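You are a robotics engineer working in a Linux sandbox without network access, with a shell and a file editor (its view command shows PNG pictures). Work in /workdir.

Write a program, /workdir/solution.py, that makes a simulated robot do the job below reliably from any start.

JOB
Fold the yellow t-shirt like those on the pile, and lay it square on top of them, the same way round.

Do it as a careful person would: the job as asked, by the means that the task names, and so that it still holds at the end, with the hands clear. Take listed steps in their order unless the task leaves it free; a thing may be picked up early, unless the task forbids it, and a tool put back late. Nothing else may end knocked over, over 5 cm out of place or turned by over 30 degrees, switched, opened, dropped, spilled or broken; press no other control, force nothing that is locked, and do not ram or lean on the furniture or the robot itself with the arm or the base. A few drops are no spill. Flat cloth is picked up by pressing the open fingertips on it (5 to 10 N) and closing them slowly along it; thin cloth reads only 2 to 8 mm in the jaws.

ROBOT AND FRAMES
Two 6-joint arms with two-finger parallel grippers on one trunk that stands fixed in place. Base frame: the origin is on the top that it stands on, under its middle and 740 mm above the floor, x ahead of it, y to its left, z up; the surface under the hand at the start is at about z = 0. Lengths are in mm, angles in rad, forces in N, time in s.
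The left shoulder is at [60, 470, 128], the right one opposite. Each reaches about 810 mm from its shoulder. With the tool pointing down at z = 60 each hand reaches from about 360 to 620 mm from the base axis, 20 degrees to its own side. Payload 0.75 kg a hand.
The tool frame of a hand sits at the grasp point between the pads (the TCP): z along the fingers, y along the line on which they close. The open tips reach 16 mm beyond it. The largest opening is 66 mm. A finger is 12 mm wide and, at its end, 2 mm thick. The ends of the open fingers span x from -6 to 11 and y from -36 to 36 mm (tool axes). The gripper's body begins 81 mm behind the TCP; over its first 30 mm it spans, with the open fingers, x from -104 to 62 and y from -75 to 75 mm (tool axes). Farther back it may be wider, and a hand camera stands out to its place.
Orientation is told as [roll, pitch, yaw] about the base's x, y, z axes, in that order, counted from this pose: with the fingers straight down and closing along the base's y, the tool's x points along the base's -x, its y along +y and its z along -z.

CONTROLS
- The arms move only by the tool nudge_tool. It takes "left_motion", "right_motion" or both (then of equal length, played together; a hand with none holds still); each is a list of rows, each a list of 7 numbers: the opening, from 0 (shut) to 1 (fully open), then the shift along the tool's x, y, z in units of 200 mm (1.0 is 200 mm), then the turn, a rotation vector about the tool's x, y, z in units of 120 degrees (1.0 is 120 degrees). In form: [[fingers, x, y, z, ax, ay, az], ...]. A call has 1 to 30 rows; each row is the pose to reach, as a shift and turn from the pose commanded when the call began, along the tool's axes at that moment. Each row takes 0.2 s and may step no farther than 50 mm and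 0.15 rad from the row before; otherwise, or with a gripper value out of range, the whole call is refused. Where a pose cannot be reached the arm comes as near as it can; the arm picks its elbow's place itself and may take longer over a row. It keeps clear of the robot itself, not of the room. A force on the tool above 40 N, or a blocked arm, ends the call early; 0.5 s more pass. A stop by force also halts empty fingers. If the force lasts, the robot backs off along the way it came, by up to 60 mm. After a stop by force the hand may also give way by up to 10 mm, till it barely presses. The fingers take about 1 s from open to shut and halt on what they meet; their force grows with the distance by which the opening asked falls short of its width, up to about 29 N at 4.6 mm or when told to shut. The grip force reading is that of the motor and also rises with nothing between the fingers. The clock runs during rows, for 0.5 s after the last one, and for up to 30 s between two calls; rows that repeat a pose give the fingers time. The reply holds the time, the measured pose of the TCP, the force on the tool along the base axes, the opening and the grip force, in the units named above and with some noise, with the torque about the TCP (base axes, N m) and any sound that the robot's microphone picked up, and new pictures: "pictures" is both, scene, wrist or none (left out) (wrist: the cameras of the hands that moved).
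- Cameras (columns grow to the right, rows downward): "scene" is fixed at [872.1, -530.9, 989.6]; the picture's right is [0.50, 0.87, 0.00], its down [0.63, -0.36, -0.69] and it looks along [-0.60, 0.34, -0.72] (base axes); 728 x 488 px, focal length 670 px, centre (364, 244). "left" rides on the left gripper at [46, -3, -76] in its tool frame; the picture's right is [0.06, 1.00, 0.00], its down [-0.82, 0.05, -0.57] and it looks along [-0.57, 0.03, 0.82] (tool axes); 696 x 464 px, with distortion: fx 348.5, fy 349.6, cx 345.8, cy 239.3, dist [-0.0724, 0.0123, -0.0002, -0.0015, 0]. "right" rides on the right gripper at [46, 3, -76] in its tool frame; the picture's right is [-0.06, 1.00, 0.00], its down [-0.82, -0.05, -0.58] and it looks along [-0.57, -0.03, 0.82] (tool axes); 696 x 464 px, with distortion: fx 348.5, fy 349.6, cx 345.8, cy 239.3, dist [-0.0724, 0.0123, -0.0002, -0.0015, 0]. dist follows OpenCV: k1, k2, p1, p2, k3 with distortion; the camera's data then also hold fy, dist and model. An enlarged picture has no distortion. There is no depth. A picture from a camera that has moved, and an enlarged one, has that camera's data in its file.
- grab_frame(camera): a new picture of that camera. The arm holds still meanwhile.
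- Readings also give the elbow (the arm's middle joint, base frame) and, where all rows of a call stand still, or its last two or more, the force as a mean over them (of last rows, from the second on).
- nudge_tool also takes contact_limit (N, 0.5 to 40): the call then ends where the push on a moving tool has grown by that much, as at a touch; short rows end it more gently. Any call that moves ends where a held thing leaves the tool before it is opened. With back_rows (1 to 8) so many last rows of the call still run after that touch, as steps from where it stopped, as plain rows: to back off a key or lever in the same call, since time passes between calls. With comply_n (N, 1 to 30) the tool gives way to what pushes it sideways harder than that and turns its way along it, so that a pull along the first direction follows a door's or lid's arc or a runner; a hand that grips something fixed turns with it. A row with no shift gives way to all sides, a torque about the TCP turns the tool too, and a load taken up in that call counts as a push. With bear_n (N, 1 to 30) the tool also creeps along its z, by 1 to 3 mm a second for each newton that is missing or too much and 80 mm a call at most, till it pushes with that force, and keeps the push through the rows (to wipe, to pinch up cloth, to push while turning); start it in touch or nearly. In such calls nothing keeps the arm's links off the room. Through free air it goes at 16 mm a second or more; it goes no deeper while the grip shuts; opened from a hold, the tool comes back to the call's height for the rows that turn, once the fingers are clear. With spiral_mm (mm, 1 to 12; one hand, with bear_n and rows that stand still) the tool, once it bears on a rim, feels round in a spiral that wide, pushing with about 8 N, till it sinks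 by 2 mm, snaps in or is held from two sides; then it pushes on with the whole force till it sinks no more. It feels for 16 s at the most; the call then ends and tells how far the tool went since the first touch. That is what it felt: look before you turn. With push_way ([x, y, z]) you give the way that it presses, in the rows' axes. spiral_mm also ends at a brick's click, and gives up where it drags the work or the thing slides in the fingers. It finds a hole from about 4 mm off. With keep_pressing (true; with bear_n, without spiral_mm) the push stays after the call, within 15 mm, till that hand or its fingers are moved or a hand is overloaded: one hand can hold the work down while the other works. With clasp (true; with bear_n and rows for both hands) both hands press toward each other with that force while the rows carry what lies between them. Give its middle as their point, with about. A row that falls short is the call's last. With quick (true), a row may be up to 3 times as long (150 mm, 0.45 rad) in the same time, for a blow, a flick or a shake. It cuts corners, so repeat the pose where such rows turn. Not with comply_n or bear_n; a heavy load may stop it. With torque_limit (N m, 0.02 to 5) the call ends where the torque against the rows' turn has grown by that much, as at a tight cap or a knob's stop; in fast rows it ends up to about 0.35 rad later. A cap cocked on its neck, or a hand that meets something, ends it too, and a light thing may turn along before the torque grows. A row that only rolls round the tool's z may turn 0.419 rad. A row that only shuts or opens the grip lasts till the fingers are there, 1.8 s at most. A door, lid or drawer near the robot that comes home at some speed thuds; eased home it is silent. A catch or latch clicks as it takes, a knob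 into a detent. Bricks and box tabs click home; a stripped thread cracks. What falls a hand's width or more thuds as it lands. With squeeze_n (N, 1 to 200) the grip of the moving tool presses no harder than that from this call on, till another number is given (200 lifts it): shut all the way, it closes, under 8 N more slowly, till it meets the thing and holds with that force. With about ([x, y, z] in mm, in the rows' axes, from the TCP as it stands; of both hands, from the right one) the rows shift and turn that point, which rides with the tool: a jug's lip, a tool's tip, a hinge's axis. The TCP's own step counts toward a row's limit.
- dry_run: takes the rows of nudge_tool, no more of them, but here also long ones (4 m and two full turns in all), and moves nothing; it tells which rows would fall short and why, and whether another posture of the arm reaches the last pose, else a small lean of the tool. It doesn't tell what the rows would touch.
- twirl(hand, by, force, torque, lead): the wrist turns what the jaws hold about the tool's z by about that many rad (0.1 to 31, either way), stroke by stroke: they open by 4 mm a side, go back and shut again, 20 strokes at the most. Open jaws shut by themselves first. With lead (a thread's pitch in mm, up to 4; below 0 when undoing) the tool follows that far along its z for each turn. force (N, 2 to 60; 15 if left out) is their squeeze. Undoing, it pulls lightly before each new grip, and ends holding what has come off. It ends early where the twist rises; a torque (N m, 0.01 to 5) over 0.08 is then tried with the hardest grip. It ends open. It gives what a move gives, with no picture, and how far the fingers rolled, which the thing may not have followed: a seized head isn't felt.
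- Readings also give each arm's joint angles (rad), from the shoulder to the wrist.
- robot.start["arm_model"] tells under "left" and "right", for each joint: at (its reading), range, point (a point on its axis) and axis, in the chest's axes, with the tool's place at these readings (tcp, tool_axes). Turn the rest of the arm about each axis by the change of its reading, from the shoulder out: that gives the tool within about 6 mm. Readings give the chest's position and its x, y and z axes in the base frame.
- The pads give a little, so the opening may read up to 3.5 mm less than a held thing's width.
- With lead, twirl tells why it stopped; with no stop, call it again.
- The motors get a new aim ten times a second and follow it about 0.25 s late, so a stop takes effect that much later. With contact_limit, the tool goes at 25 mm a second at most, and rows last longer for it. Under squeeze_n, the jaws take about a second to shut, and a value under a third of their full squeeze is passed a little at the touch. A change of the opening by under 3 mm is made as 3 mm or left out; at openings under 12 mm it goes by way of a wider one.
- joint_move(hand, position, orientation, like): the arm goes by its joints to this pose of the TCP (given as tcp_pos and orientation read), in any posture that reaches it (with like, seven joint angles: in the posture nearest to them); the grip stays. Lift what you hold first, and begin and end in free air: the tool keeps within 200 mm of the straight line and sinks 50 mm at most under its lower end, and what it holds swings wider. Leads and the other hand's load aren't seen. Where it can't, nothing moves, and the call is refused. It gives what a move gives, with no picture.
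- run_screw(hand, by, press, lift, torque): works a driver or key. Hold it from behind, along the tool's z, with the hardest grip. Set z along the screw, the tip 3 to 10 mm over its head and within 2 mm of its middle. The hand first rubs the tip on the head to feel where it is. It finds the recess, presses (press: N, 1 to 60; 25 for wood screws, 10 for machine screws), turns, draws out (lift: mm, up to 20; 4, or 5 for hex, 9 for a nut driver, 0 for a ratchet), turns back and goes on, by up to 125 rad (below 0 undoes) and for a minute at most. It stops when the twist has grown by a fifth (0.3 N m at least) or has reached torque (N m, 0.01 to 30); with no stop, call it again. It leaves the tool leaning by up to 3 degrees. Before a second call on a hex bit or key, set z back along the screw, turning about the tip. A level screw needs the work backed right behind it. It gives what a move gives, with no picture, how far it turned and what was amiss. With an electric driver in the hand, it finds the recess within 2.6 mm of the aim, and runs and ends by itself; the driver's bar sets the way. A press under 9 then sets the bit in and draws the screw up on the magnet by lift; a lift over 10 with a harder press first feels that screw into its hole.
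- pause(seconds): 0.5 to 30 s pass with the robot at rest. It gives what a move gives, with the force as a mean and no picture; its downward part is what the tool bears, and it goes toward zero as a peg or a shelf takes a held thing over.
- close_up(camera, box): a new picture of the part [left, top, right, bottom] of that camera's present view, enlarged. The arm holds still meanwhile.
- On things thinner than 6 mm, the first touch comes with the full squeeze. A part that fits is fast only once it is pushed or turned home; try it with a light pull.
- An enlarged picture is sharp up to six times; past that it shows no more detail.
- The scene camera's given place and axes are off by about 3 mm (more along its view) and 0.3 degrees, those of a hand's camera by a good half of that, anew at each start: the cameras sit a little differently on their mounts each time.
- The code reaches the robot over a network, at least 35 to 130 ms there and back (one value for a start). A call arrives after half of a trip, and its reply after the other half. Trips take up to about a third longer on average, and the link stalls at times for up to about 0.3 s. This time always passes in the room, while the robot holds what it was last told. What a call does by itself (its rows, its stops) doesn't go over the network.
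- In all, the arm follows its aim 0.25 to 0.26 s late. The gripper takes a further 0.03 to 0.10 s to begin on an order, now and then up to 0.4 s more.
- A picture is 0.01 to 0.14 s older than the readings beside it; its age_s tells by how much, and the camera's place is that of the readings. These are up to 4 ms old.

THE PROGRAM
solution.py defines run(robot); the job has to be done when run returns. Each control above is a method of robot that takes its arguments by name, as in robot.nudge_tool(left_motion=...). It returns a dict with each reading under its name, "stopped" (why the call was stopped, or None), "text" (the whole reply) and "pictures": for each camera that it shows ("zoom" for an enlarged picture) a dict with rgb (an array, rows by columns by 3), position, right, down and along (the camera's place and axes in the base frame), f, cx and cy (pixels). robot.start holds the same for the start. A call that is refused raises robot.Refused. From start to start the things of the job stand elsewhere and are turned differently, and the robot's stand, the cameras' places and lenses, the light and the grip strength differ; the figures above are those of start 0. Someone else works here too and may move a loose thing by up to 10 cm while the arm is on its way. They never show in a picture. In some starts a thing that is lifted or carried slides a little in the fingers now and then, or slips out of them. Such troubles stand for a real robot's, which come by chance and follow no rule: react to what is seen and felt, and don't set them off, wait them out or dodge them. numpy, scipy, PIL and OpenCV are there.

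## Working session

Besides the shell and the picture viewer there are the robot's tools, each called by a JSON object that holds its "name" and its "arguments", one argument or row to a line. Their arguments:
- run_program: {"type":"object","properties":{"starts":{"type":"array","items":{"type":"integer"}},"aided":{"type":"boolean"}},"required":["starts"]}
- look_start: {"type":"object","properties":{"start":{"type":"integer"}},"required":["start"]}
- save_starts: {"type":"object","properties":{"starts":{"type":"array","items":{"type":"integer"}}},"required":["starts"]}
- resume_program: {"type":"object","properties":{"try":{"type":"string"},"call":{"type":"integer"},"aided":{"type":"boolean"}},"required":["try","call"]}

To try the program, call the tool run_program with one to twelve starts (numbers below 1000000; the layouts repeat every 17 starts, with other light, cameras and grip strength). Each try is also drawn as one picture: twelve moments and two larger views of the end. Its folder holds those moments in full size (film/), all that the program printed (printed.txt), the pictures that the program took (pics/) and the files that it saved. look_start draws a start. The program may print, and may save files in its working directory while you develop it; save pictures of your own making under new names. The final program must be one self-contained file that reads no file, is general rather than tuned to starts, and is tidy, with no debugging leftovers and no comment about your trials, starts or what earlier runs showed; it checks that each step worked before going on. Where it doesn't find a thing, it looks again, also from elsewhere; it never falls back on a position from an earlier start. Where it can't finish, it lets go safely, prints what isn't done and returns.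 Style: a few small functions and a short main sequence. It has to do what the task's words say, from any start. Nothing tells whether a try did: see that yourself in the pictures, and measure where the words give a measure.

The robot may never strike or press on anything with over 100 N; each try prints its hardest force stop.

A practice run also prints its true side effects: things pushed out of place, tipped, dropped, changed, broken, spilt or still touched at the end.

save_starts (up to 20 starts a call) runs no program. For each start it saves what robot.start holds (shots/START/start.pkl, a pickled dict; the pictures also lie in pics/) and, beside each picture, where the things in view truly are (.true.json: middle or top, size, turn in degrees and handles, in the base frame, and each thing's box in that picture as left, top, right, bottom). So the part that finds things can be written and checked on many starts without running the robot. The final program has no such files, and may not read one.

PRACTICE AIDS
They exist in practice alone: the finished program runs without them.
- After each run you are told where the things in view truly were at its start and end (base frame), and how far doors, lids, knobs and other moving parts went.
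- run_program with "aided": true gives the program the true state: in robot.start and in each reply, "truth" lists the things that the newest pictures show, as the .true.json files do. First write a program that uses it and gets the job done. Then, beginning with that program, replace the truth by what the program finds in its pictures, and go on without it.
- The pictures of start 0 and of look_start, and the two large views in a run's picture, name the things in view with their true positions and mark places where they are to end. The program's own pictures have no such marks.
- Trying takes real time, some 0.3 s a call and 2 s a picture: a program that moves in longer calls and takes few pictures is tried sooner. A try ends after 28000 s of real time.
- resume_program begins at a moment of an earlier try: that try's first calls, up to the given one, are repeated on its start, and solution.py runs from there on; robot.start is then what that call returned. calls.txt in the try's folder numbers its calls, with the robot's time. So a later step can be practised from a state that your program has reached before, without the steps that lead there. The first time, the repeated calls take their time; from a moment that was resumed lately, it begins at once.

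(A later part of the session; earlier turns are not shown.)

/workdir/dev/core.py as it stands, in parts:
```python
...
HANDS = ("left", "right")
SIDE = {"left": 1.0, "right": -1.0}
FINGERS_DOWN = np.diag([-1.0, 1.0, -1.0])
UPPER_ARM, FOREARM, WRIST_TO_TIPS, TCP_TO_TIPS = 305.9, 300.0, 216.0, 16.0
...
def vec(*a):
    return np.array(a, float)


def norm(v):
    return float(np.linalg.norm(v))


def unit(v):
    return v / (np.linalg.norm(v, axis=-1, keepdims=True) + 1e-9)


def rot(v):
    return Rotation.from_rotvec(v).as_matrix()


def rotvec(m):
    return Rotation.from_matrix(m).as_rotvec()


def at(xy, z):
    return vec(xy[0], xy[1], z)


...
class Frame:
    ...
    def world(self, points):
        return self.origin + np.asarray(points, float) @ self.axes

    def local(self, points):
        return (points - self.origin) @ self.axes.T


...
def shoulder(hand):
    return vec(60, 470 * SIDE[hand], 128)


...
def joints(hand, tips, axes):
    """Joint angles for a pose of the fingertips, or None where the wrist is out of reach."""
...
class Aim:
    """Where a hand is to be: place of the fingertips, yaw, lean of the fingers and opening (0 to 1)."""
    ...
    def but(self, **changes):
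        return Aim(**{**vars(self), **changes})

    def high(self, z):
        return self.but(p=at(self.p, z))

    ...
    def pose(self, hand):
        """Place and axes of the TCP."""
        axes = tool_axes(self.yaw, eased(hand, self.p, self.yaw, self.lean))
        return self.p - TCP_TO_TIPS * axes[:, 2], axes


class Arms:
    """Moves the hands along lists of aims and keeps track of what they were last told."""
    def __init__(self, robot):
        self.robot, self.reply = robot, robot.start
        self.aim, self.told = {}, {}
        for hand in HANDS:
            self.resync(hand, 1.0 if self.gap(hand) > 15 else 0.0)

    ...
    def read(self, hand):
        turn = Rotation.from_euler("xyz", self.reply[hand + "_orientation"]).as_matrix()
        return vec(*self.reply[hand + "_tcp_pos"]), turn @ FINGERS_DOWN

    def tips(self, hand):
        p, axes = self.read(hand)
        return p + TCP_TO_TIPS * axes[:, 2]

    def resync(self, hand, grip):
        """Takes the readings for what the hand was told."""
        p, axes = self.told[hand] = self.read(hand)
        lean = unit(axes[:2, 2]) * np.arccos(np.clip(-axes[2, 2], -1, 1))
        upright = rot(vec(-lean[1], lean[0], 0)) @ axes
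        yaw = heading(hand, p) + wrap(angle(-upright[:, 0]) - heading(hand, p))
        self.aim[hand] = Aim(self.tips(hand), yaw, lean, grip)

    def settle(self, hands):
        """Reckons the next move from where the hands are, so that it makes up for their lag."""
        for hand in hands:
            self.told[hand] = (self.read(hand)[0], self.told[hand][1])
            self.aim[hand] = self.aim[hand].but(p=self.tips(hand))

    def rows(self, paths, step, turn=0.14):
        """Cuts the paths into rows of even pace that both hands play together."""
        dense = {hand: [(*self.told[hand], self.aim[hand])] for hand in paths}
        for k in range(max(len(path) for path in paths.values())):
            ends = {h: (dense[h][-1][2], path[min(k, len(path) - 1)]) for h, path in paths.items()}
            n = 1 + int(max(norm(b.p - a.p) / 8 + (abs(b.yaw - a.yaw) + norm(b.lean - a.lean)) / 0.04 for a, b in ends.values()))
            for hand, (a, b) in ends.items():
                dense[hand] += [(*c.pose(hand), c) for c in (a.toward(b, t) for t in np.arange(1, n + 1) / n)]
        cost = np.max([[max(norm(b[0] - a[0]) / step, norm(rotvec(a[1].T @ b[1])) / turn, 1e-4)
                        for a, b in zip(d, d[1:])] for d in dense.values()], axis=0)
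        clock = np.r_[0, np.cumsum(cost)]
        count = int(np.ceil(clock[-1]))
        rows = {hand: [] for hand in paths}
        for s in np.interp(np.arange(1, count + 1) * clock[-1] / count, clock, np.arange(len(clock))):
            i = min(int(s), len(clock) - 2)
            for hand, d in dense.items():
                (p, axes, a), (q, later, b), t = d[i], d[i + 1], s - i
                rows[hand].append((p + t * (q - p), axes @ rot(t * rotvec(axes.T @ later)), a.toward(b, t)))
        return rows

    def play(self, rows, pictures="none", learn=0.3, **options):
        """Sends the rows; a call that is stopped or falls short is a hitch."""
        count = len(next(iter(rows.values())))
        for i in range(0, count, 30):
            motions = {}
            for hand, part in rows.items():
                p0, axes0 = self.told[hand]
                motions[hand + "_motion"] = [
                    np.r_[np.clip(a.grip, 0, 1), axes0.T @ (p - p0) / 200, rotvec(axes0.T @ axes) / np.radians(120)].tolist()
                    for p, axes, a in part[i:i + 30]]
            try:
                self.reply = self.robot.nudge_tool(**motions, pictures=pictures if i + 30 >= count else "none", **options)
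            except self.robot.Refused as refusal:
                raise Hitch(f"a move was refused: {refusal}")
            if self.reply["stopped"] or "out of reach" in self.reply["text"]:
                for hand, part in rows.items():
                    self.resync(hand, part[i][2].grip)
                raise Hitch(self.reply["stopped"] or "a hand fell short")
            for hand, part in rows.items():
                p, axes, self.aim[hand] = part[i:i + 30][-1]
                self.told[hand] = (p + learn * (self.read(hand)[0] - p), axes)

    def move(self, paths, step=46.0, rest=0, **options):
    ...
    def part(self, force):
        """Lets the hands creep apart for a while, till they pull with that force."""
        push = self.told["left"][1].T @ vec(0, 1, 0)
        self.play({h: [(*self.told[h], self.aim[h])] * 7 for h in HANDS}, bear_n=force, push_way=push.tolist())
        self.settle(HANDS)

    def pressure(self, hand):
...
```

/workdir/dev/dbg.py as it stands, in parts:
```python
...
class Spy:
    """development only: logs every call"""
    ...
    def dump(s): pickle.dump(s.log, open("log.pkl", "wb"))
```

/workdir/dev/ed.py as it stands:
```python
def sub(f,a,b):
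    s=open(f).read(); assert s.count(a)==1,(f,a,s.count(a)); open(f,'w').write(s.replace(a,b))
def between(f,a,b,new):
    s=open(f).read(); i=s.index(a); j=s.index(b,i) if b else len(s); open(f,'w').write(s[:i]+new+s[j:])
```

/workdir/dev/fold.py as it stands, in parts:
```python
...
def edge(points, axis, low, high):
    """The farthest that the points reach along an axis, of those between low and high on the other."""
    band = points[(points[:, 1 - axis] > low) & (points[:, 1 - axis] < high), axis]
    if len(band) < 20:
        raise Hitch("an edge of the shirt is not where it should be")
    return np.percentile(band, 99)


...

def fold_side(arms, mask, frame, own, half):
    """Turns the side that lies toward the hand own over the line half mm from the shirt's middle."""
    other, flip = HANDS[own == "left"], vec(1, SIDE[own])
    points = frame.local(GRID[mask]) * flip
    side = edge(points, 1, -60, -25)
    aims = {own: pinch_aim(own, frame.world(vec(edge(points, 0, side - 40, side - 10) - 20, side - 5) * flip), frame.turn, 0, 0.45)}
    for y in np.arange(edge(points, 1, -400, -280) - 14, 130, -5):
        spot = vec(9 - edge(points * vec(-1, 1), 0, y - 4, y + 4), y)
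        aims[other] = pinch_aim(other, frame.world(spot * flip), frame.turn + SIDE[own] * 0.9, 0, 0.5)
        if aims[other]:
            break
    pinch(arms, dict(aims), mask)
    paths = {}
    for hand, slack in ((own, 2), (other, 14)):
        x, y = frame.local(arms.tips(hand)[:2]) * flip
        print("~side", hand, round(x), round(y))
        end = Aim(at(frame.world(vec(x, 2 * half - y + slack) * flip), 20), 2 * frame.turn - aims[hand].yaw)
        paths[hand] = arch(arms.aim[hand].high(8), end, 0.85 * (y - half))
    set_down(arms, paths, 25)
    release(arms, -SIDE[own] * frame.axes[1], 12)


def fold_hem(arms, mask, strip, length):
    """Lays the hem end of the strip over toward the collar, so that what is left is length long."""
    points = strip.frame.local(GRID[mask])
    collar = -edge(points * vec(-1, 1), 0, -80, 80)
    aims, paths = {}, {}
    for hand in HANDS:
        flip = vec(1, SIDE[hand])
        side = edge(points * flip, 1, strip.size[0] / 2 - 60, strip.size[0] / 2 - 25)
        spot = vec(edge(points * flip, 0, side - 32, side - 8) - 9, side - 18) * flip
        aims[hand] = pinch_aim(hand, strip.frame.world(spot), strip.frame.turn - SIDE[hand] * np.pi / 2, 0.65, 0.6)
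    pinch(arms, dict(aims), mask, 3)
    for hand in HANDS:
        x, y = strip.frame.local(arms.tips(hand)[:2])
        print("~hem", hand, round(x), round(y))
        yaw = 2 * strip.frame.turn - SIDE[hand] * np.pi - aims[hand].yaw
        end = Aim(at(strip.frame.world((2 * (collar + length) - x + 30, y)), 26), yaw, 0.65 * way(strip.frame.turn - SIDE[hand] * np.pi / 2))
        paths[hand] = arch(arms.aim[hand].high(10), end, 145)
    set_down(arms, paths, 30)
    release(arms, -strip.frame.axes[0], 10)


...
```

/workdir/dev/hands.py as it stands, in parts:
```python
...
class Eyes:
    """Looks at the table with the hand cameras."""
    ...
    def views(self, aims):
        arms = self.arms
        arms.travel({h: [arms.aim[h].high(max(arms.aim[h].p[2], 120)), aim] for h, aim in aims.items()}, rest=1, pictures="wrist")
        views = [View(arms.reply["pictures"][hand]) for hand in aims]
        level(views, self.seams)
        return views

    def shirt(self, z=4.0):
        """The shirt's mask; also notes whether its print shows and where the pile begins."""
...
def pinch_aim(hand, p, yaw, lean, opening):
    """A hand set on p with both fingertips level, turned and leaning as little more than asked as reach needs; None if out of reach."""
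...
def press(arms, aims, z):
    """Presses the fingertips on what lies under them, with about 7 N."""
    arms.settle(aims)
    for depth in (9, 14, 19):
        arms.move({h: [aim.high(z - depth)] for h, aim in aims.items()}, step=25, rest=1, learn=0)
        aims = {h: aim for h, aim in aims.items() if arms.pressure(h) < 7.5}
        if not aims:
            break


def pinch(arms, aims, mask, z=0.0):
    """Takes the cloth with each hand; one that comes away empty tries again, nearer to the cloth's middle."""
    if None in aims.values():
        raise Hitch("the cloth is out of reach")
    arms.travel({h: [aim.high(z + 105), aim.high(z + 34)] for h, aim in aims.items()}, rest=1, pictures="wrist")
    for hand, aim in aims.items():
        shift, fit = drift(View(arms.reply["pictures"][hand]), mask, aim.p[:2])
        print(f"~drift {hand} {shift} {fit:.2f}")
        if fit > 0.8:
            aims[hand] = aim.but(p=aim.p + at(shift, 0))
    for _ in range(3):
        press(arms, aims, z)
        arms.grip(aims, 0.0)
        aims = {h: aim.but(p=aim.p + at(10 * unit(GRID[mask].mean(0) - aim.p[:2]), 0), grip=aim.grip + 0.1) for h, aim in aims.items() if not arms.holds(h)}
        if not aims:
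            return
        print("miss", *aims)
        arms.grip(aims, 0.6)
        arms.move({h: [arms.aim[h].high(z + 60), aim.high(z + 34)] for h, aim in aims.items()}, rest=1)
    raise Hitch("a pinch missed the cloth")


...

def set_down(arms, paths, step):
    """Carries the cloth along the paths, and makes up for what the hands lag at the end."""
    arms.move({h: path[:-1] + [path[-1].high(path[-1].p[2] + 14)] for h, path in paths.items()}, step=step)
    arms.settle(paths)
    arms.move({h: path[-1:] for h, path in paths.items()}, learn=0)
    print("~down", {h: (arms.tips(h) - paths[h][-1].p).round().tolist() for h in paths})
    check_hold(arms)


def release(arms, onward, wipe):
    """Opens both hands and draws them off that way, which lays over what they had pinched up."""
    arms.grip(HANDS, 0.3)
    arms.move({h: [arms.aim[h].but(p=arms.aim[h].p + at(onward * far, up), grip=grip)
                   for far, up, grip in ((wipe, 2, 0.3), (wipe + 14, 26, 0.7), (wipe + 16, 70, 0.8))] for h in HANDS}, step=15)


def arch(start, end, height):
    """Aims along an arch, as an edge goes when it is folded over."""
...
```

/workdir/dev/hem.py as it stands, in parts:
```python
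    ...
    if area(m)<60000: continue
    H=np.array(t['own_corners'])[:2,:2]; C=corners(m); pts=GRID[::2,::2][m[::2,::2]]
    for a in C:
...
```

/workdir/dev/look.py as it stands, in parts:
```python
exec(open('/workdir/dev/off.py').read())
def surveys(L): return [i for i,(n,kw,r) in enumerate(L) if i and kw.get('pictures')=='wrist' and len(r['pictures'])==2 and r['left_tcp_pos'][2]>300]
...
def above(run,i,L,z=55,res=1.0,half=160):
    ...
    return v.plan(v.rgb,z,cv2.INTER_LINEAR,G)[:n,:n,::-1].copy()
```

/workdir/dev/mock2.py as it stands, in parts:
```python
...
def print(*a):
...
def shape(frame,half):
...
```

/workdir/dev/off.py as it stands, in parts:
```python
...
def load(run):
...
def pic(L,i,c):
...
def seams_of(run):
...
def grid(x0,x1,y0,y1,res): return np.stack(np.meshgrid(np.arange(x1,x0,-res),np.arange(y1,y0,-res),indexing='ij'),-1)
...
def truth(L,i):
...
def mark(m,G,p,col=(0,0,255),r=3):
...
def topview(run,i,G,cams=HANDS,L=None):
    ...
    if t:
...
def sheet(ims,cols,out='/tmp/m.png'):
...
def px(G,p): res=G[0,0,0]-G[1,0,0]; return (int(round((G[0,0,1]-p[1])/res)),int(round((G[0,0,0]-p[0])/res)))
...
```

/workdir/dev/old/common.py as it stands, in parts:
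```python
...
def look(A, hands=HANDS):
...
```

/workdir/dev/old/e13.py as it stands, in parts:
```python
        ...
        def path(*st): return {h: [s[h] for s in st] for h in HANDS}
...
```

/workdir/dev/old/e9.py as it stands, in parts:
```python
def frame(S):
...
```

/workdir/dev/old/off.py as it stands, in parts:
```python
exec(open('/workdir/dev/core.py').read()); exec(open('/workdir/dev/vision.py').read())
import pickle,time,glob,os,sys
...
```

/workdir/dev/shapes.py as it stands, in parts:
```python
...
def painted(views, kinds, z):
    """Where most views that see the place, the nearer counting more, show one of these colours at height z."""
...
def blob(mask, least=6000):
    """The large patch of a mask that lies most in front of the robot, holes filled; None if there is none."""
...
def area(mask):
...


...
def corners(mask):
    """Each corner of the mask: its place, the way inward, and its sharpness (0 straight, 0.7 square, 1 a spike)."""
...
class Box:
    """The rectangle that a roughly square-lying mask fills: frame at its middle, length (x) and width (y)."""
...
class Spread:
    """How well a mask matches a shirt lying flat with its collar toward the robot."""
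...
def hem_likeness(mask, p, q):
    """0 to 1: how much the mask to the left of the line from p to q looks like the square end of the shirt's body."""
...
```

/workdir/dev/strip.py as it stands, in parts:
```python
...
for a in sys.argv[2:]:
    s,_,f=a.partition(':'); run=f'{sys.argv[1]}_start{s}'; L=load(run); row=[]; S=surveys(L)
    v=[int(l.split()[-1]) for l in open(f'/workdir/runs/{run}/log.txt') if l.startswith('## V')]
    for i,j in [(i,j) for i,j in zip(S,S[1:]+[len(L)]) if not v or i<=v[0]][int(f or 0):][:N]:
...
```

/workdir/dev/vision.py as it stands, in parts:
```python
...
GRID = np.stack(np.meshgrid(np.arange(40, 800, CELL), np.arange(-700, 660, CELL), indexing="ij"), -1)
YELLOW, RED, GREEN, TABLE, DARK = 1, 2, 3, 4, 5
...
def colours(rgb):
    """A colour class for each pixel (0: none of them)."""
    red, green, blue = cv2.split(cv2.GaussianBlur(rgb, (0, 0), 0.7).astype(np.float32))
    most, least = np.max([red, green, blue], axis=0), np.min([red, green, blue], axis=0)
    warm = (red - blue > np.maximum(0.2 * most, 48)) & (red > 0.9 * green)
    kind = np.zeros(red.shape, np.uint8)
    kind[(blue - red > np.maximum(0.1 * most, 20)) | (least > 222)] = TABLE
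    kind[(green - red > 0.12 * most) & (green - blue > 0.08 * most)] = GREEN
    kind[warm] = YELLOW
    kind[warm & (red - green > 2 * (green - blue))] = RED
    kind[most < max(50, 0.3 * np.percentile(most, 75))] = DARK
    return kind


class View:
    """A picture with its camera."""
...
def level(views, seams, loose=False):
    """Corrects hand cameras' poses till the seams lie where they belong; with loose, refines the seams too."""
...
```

View /tmp/m.png

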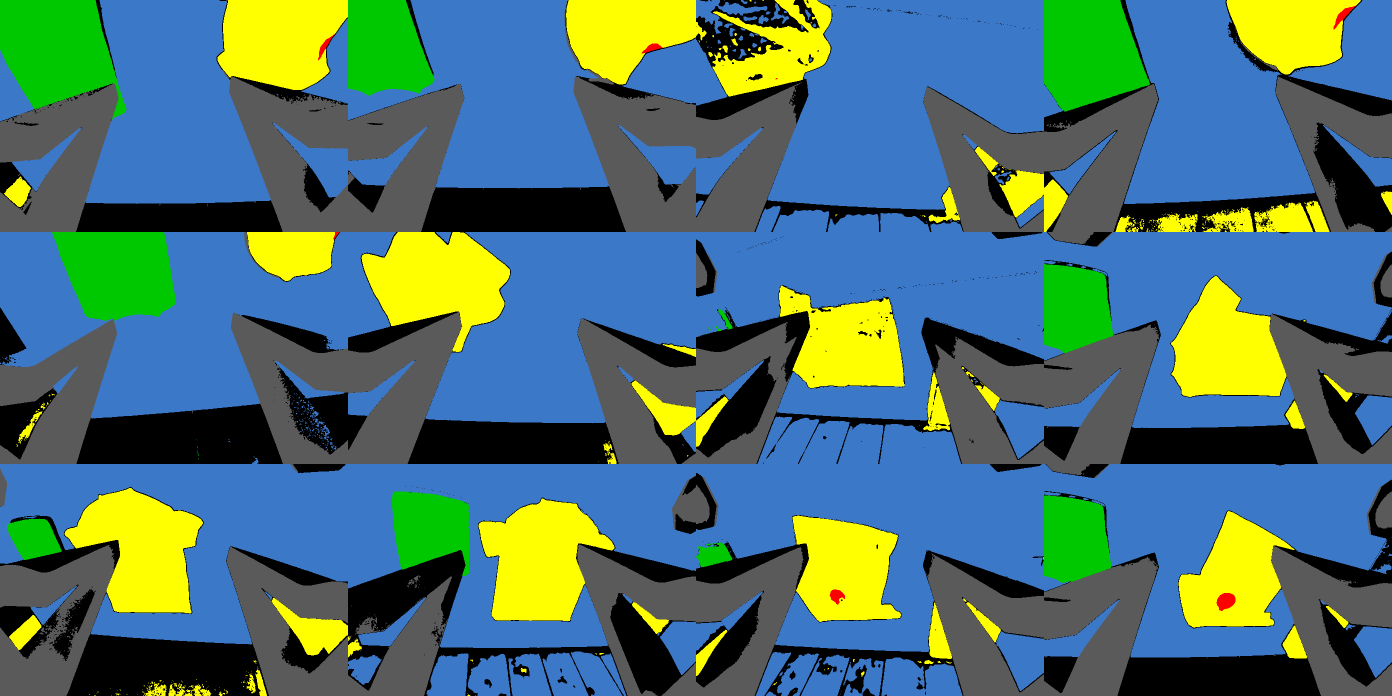

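```bash
cd /workdir/dev; cat > /tmp/e.py <<'EOF'
from ed import *
sub('vision.py', '''    warm = (red - blue > np.maximum(0.2 * most, 48)) & (red > 0.9 * green)
''', '''    tinge = np.where(most > 251, 0.35, 1) * most
    warm = (red - blue > 0.2 * tinge) & (red - blue > 48 * tinge / (most + 1)) & (red > 0.9 * green)
''')
sub('vision.py', '(green - red > 0.12 * most) & (green - blue > 0.08 * most)', '(green - red > 0.12 * tinge) & (green - blue > 0.08 * tinge)')
EOF
PYTHONPATH=. python3 /tmp/e.py
cat > cmd.py <<'EOF'
"""cmd.py run hand from to [rows]: integrates the rows into the robot's commanded pose"""
exec(open('/workdir/dev/look.py').read())
L=load(sys.argv[1]); h=sys.argv[2]
def rd(r): return vec(*r[h+'_tcp_pos']),Rotation.from_euler('xyz',r[h+'_orientation']).as_matrix()@FINGERS_DOWN
p,ax=rd(L[0][2])
for i,(n,kw,r) in enumerate(L):
    m=kw.get(h+'_motion')
    if not m: continue
    R=[(p+ax@vec(*w[1:4])*200,ax@rot(vec(*w[4:])*np.radians(120))) for w in m]; p,ax=R[-1]
    if int(sys.argv[3])<=i<=int(sys.argv[4]):
        q,a=rd(r); print(i,len(m),'cmd-read',p-q,'rot',np.round(rotvec(ax@a.T)*100),'at',q,'F',r[h+'_wrist_force'],'q',np.round(vec(*r[h+'_joint angles'])*100).astype(int))
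        if len(sys.argv)>5 and i==int(sys.argv[4]):
            for P,A in R:
                j=joints(h,P+16*A[:,2],A); print('   ',P,np.round(A[:,2]*100),'span %.0f'%norm(P-200*A[:,2]-shoulder(h)),None if j is None else np.round(j*100))
    if r['stopped'] or 'out of reach' in r['text'] or 'bear_n' in kw: p,ax=(rd(r)[0],ax) if 'bear_n' in kw else rd(r)
EOF
python3 cmd.py 031_start19 right 53 55 1 | cut -c1-170|head -14; python3 cmd.py 031_start2 right 123 125 1 | cut -c1-170 | sed -n '1,3p;12,20p'; python3 - <<'EOF'
exec(open('/workdir/dev/look.py').read())
L=load('031_start19'); print(L[55][2]['text'][:1200].split('\n')[-3:]); print([l for l in L[55][2]['text'].split('\n') if 'reach' in l or 'command' in l])
EOF
```

```text
53 2 cmd-read [ -1.9   7.1 -12.3] rot [-0.  1.  0.] at [435.6 -53.6  16.3] F [4.2, 3.9, 11.7] q [  84   87    0   91    0  137 -226]
54 2 cmd-read [ -5.1   9.4 -12. ] rot [0. 1. 1.] at [438.8 -55.9  16. ] F [-5.1, -6.5, 5.4] q [  83   87    0   90    0  137 -227]
55 16 cmd-read [-65.5  -1.8 227.1] rot [ 70.  -2. -85.] at [437.7 -92.1 270.5] F [2.6, 1.7, -2.2] q [  74   78    0   21   13  200 -169]
    [433.7 -46.5  49.7] [  -1.    0. -100.] span 579 [  84.   87.   79.    1.  149. -226.]
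    [433.9 -46.9  95. ] [  -2.    0. -100.] span 591 [  84.   86.   65.    1.  164. -225.]
    [438.4 -56.2 134.7] [  -5.    2. -100.] span 602 [  81.   91.   43.    5.  182. -216.]
    [442.3 -66.  174.3] [  -5.    7. -100.] span 606 None
    [443.7 -75.1 212.2] [ -3.  13. -99.] span 606 None
    [439.7 -81.7 244.5] [  1.  17. -99.] span 606 None
    [435.7 -88.1 276.1] [  5.  21. -98.] span 606 None
    [431.1 -94.  307. ] [  9.  26. -96.] span 606 None
    [423.1 -96.4 337.1] [ 14.  30. -94.] span 606 None
    [415.8 -98.8 364.4] [ 19.  35. -92.] span 606 None
    [ 409.1 -100.9  389.1] [ 24.  40. -89.] span 606 None
123 16 cmd-read [ 2.7 -8.   7.2] rot [-5.  0.  1.] at [ 314.7 -610.5   33.8] F [-0.1, -0.6, 2.2] q [ -73   19    0  210   36  118 -249]
124 1 cmd-read [ 2.1 -8.8  8.4] rot [-5.  0.  1.] at [ 316.6 -611.1   23.5] F [-0.1, -1.6, 2.5] q [ -73   22    0  210   36  115 -250]
125 16 cmd-read [-1.1 49.4 -0.1] rot [-4.  0.  3.] at [ 319.6 -360.6   30.4] F [-1.6, 0.2, -1.2] q [   9   -2    0  241   63   80 -190]
    [ 318.5 -446.3   30.3] [ -0.  39. -92.] span 278 [ -21.   -2.  239.   50.   92. -211.]
    [ 318.5 -427.    30.3] [ -0.  39. -92.] span 275 [ -13.   -3.  240.   52.   90. -206.]
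    [ 318.5 -407.7   30.3] [ -0.  39. -92.] span 273 [  -6.   -3.  240.   53.   87. -200.]
    [ 318.5 -388.4   30.3] [ -0.  39. -92.] span 273 [   1.   -3.  241.   55.   84. -194.]
    [ 318.5 -369.1   30.3] [ -0.  39. -92.] span 274 [   9.   -3.  240.   56.   82. -188.]
    [ 318.5 -349.8   30.3] [ -0.  39. -92.] span 276 [  16.   -2.  239.   57.   79. -182.]
    [ 318.5 -330.5   30.3] [ -0.  39. -92.] span 280 [  23.   -1.  238.   58.   77. -176.]
    [ 318.5 -311.2   30.3] [ -0.  39. -92.] span 284 [  30.    0.  236.   58.   74. -169.]
["right joints allow a turn about the tool's z of: [4.712, -1.222]", 'chest position: [-0.0, -0.1, 128.1]', 'chest axes: [[1.0, 0.0, 0.0], [0.0, 1.0, 0.0], [0.0, 0.0, 1.0]]']
['right hand out of reach, approached as far as the arm can: row 8 (row 8: the arm is stretched; short by 33.0 mm and 0.14 rad)']
```

```bash
cd /workdir/dev; cat > edges.py <<'EOF'
"""edges.py RUN starts: where the side folds came to lie, in the flat shirt's frame"""
exec(open('/workdir/dev/look.py').read())
import re
def M(run,i,L,z): return blob(painted(views(run,i,L),(YELLOW,RED),z))
for s in sys.argv[2:]:
    run=f'{sys.argv[1]}_start{s}'; L=load(run); T=open(f'/workdir/runs/{run}/log.txt').read(); T=T[T.rindex('## V'):]; v=T.split('\n')[0].split(); S=[i for i in surveys(L) if i>=int(v[-1])]
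    if v[2] in('in','flat'): S=S[1:]; T=T[T.index('~down'):]
    F=Spread(M(run,S[0],L,4)).frame; D=[vec(*map(float,m)) for m in re.findall(r'~drift \w+ \[ *(\S+) +(\S+?) *\]',T)]; Y=[tuple(map(int,m)) for m in re.findall(r'~side \w+ (\S+) (\S+)',T)]
    if len(S)<3: continue
    out=f'{s:>4} {v[2]:5}'; m2=M(run,S[2],L,8)
    for k,sg in ((0,-1),(1,1)):
        out+=' |'+''.join(f' y{Y[2*k+j][1]:4}{-sg*D[2*k+j][1]:+3.0f}' for j in (0,1))+' ->'
        for m in ([M(run,S[1],L,8),m2] if k==0 else [m2]):
            p=F.local(GRID[m])*vec(1,sg); out+=''.join(f'{np.percentile(p[(p[:,0]>a)&(p[:,0]<a+40),1],99):4.0f}' for a in (-70,-160,-240,-300,-360))+' ;'
    p=F.local(GRID[m2]); c=p[p[:,0]<np.percentile(p[:,0],0.3)+8]; print(out,'neck',np.round(F.local(vec(*truth(L,S[2])['neck'][:2]))-F.local(vec(*truth(L,S[0])['neck'][:2]))).astype(int))
EOF
python3 edges.py 031 9 60 19 43 13 26 30 2 64
```

```text
   9 in    | y 145 +0 y 161 +2 ->  88  88  88  86  84 ;  84  88  90  88  86 ; | y 140 +6 y 167 +2 -> 100 108 112 108 100 ; neck [-8  0]
  60 in    | y 146 +0 y 162 +0 ->  87  94  99  99  96 ;  73  90 101 103 104 ; | y 142 +6 y 169 -0 ->  89  88  81  75  60 ; neck [-15   1]
  19 in    | y 140 -2 y 181 -4 ->  90  96 100  96  90 ;  84  90  94  90  84 ; | y 135 -0 y 174-14 ->  96  93  90  86  80 ; neck [-6 10]
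  43 flat  | y 144 +2 y 218 +8 ->  82  80  79  78  78 ;  76  79  80  79  76 ; | y 140 +4 y 227 -4 ->  84  57  64  65  69 ; neck [-6 11]
  13 flat  | y 135 +0 y 212 -8 ->  74  72  72  71  71 ;  56  66  70  68  62 ; | y 136 -2 y 221-14 ->  76  57  40  49  52 ; neck [-15  22]
  26 None  | y 135 +0 y 186+12 ->  79  86  93  95  92 ;  65  84  98 103 101 ; | y 133 +2 y 185 +4 ->  92  81  68  67  71 ; neck [-5 -5]
  30 None  | y 143 +0 y 162 -6 ->  86  92  94  93  95 ;  76  80  80  78  79 ; | y 140 -2 y 189-20 ->  91  90  88  85  87 ; neck [-6 18]
   2 None  | y 138 +0 y 156 -6 ->  88  94  93  88  79 ;  67  81  87  86  81 ; | y 132 -2 y 179-20 ->  81  70  63  56  65 ; neck [-17   1]
  64 flat  | y 140 +0 y 164 -8 ->  83  88  87  85  73 ;  68  80  83  82  70 ; | y 133 -2 y 202-18 ->  85  77  62  62  70 ; neck [-16  10]
```

```bash
cd /workdir/dev
cat > /tmp/e.py <<'EOF'
from ed import *
sub('core.py', 'self.aim, self.told = {}, {}', 'self.aim, self.told, self.lead = {}, {}, {}')
sub('core.py', '''        p, axes = self.told[hand] = self.read(hand)
''', '''        p, axes = self.told[hand] = self.read(hand)
        self.lead[hand] = np.zeros(3)
''')
between('core.py', '    def settle', '    def rows', '''    def adopt(self, hand, share):
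        """Lets the command lead the hand's later aims by this share of what it lags now."""
        p, axes = self.told[hand]
        lag = share * (p - self.read(hand)[0])
        self.told[hand], self.lead[hand] = (p - lag, axes), self.lead[hand] + lag

    def settle(self, hands):
        """Reckons the next move from where the hands are, so that it makes up for their lag."""
        for hand in hands:
            self.adopt(hand, 1.0)
            self.aim[hand] = self.aim[hand].but(p=self.tips(hand))

    def in_reach(self, hand, p, axes):
        """p, drawn in as far as keeps the commanded arm short of being stretched."""
        wrist = p + self.lead[hand] - (WRIST_TO_TIPS - TCP_TO_TIPS) * axes[:, 2] - shoulder(hand)
        return p - unit(wrist) * max(norm(wrist) - 602, 0)

''')
sub('core.py', '''        count = len(next(iter(rows.values())))
''', '''        rows = {hand: [(self.in_reach(hand, p, axes), axes, a) for p, axes, a in part] for hand, part in rows.items()}
        count = len(next(iter(rows.values())))
''')
sub('core.py', '''                self.told[hand] = (p + learn * (self.read(hand)[0] - p), axes)
''', '''                self.told[hand] = (p, axes)
                self.adopt(hand, learn)
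''')
sub('core.py', '''bear_n=force, push_way=push.tolist())
        self.settle(HANDS)
''', '''bear_n=force, push_way=push.tolist(), learn=0)
        for hand in HANDS:
            self.told[hand] = (self.read(hand)[0], self.told[hand][1])
            self.aim[hand] = self.aim[hand].but(p=self.tips(hand))
''')
sub('hands.py', '''    for hand, aim in aims.items():
        shift, fit''', '''    aims, shifts = dict(aims), {}
    for hand, aim in aims.items():
        shift, fit''')
sub('hands.py', '''        if fit > 0.8:
            aims[hand] = aim.but(p=aim.p + at(shift, 0))
''', '''        shifts[hand] = shift * (fit > 0.8)
        aims[hand] = aim.but(p=aim.p + at(shifts[hand], 0))
''')
sub('hands.py', '''        if not aims:
            return
        print("miss"''', '''        if not aims:
            return shifts
        print("miss"''')
sub('hands.py', 'def set_down(arms, paths, step):', 'def set_down(arms, paths, step, **options):')
sub('hands.py', 'for h, path in paths.items()}, learn=0)\n    print', 'for h, path in paths.items()}, learn=0, **options)\n    print')
between('fold.py', 'def fold_side', 'def fold_hem', '''def fold_side(arms, mask, frame, own, half):
    """Turns the side that lies toward the hand own over the line half mm from the shirt's middle."""
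    other, flip = HANDS[own == "left"], vec(1, SIDE[own])
    points = frame.local(GRID[mask]) * flip
    side = edge(points, 1, -60, -25)
    aims = {own: pinch_aim(own, frame.world(vec(edge(points, 0, side - 40, side - 10) - 20, side - 5) * flip), frame.turn, 0, 0.45)}
    for y in np.arange(min(edge(points, 1, -400, -280) - 14, 170), 130, -5):
        spot = vec(9 - edge(points * vec(-1, 1), 0, y - 4, y + 4), y)
        aims[other] = pinch_aim(other, frame.world(spot * flip), frame.turn + SIDE[own] * 0.9, 0, 0.5)
        if aims[other]:
            break
    shifts = pinch(arms, aims, mask)
    paths = {}
    for hand, slack in ((own, 20), (other, 30)):
        x, y = frame.local(arms.tips(hand)[:2] - shifts[hand]) * flip
        print("~side", hand, round(x), round(y))
        end = Aim(at(frame.world(vec(x, 2 * half - y + slack) * flip) + shifts[hand], 20), 2 * frame.turn - aims[hand].yaw)
        paths[hand] = arch(arms.aim[hand].high(8), end, 0.85 * (y - half))
    set_down(arms, paths, 25, pictures="both")
    release(arms, -SIDE[own] * frame.axes[1], 12)


''')
EOF
PYTHONPATH=. python3 /tmp/e.py; cat > f4.py <<'EOF'
def run(robot):
    S = Spy(robot); arms = Arms(S)
    try:
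        eyes = Eyes.__new__(Eyes); eyes.arms = arms; eyes.seams = vec(65, 175)
        mask = eyes.shirt(); frame = Spread(mask).frame; print("V None @", S.n)
        for hand in HANDS[::-1]:
            fold_side(arms, mask, frame, hand, 92)
            mask = eyes.shirt(8)
    except Hitch as h: print("END", h)
    finally: S.dump()
EOF
./b.sh core.py vision.py shapes.py hands.py unfold.py fold.py dbg.py variant.py f4.py
```

```text
built
```

{"name": "resume_program", "arguments": {
  "try": "024_start9",
  "call": 31,
  "aided": true
}}

```text
start 9: the program ran to its end; ended at 134 s after 17 calls; force stops 0; side effects: none; picture: runs/034_start9/film.png
truly, at the start (base frame, mm): yellow t-shirt middle [260.0, 65.0, 22.0], its own corners (two of the hem, then the upper outer ends) [[217.0, 30.0, 3.0], [263.0, 72.0, 2.0], [308.0, 14.0, 1.0], [189.0, 166.0, 2.0]], the middle of its top edge [296.0, 111.0, 2.0], 22% lying open; folded green t-shirt middle [321.0, -335.0, 31.0], turned -89.0 degrees; folded white t-shirt middle [320.0, -343.0, 10.0], turned -91.0 degrees
truly, at the end (base frame, mm): yellow t-shirt middle [360.0, 28.0, 9.0], its own corners (two of the hem, then the upper outer ends) [[571.0, 62.0, 18.0], [569.0, 38.0, 13.0], [277.0, -30.0, 37.0], [312.0, 56.0, 31.0]], the middle of its top edge [166.0, 30.0, 2.0], 49% lying open; folded green t-shirt middle [321.0, -335.0, 31.0], turned -89.0 degrees; folded white t-shirt middle [320.0, -343.0, 10.0], turned -91.0 degrees
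```

```bash
cd /workdir/dev; python3 edges.py 034 9; cat > /tmp/a.py <<'EOF'
exec(open('/workdir/dev/look.py').read())
run='034_start9'; L=load(run); ims=[]; G=grid(130,640,-200,260,1.7)
for i,(n,kw,r) in enumerate(L):
    if kw.get('pictures')=='both':
        for c in ('left','right'):
            v=View(pic(L,i,c)); ims.append(cv2.resize(v.rgb[...,::-1],(450,300)))
        ims.append(cv2.resize(pic(L,i,'scene')['rgb'][...,::-1],(450,300)))
S=surveys(L); row=[cv2.resize(topview(run,i,G,L=L),(270,300)) for i in S]; row+=[row[0]*0]*(5-len(row))
cv2.imwrite('/tmp/m.png',np.vstack([np.hstack(ims[:3]),np.hstack(ims[3:]),np.hstack(row)]))
EOF
rm -f /tmp/m.png; python3 /tmp/a.py
```

```text
   9 None  | y 146 +2 y 174 +4 ->  93 103 106 108 105 ;  80 101 111 116 116 ; | y 145 +6 y 173 +2 ->  80  76  72  67  74 ; neck [ -5 -16]
```

View /tmp/m.png

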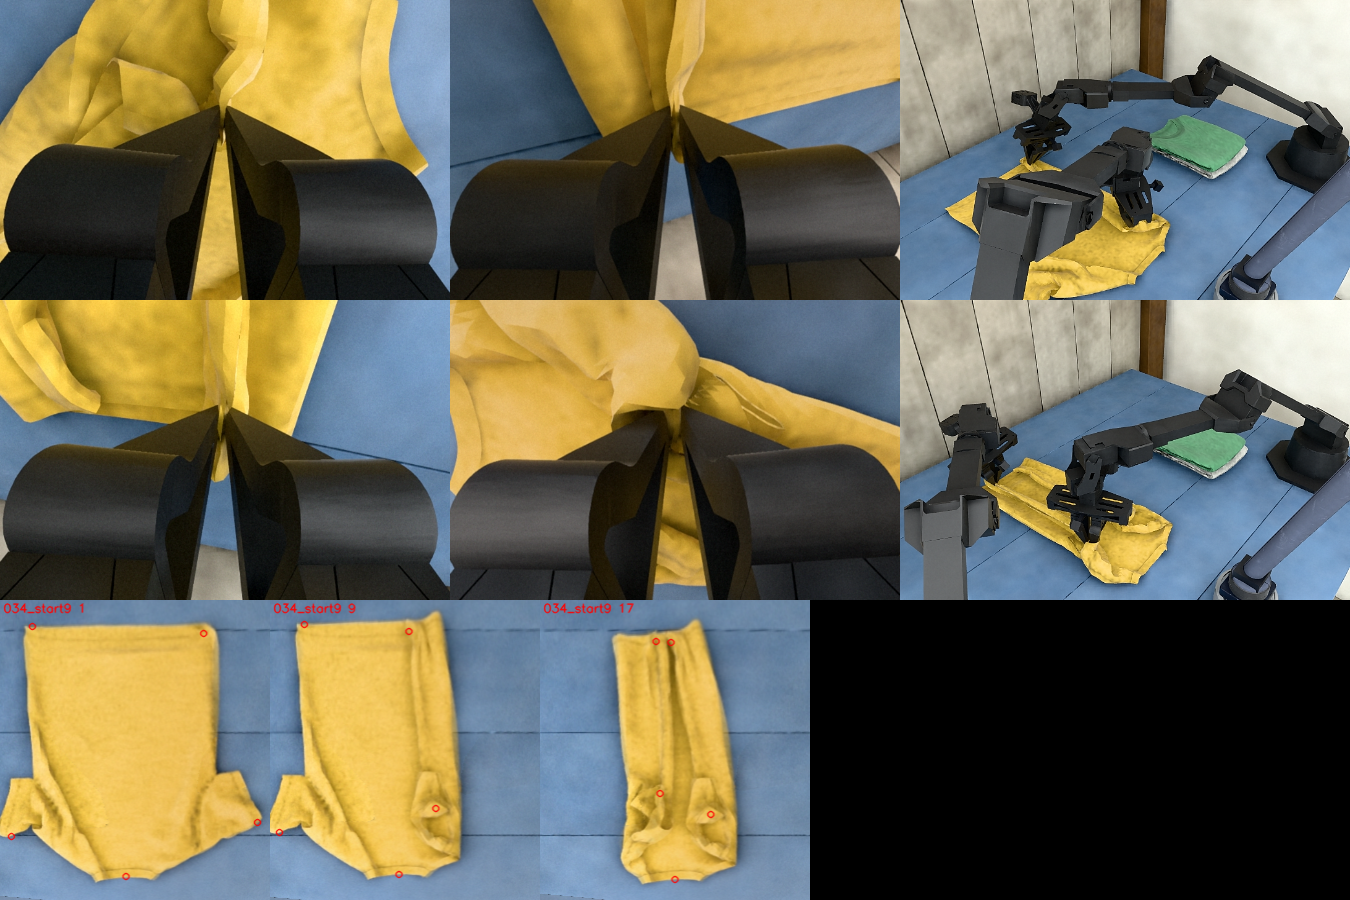

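```bash
cd /workdir/dev; cat > mk.py <<'EOF'
"""mk.py RUN...: caches the unfolding surveys' masks with truth"""
exec(open('/workdir/dev/look.py').read())
from multiprocessing import Pool
def one(run):
    L=load(run); se=seams_of(run); out=[]
    for i in surveys(L):
        vs=[View(pic(L,i,c)) for c in HANDS]; level(vs,se); m=blob(painted(vs,(YELLOW,RED),4))
        if m is not None: out.append((run,i,np.packbits(m),truth(L,i),area(painted(vs,(RED,),4)&m)))
    return out
if __name__=='__main__':
    for R in sys.argv[1:]:
        with Pool(2) as p: pickle.dump(sum(p.map(one,[os.path.basename(d) for d in glob.glob(f'/workdir/runs/{R}_start*')]),[]),open(f'masks_{R}.pkl','wb'))
EOF
time python3 mk.py 031 024 023
grep -h "~drift" ../runs/031_start*/log.txt | awk '{print $NF}' | sort -n | awk '{a[NR]=$1} END{print NR, a[1],a[2],a[3],a[4],a[6],a[10],a[int(NR*.1)],a[int(NR/2)]}'; grep -c "miss" ../runs/031_start*/log.txt | tr '\n' ' ' | sed 's/..\/runs\/031_start//g; s/\/log.txt//g'
```

```text
194 0.08 0.33 0.65 0.74 0.82 0.84 0.85 0.93
13:0 19:2 2:2 26:0 30:0 36:0 43:0 47:0 53:0 60:0 64:0 9:0 
real	1m29.291s
user	2m50.112s
sys	0m5.941s
```

```bash
cd /workdir/dev; cat > hemtest.py <<'EOF'
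exec(open('/workdir/dev/look.py').read())
D=sum([pickle.load(open(f,'rb')) for f in sorted(glob.glob('masks_*.pkl'))],[]); G=GRID.shape[:2]
rows=[]; ims=[]
for run,i,pk,t,red in D:
    m=np.unpackbits(pk)[:G[0]*G[1]].reshape(G)>0
    if i<3 or area(m)<55000 or Box(m).size[1]<215 and Box(m).size[0]>380: continue
    H=np.array(t['own_corners'])[:2,:2]; C=corners(m)
    def true(p,q): return min(max(norm(p-H[0]),norm(q-H[1])),max(norm(p-H[1]),norm(q-H[0])))
    prs=[(max(hem_likeness(m,a[0],b[0]),hem_likeness(m,b[0],a[0])),true(a[0],b[0]),a[0],b[0]) for k,a in enumerate(C) for b in C[:k] if norm(a[0]-b[0])>160]
    best=max(prs,key=lambda p:p[0]); tr=min(prs,key=lambda p:p[1]); vis=tr[1]<38
    kind='hit' if vis and best[1]<38 and best[0]>.25 else 'missed' if vis and best[0]<=.25 else 'wrong' if vis else 'false' if best[0]>.25 else 'none'
    rows.append(kind)
    if kind in('missed','wrong','false'):
        im=cv2.resize(np.dstack([m*40,m*190,m*230]).astype(np.uint8)[20:320,190:530][::-1,::-1].copy(),None,fx=.5,fy=.5,interpolation=cv2.INTER_AREA); GG=grid(80,678,-320,358,4)
        for p in H: mark(im,GG,p)
        if best[0]>.25: cv2.line(im,px(GG,best[2]),px(GG,best[3]),(255,80,0),2)
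        cv2.putText(im,f"{kind} {best[0]:.2f} {tr[0]*vis:.2f} {run[1:3]}/{run[9:]}",(2,10),0,.35,(255,255,255),1,cv2.LINE_AA); ims.append(im)
import collections; print(collections.Counter(rows)); sheet(ims,8)
EOF
rm -f /tmp/m.png; python3 hemtest.py
```

```text
Counter({'hit': 109, 'false': 51, 'none': 20, 'wrong': 12, 'missed': 5})
```

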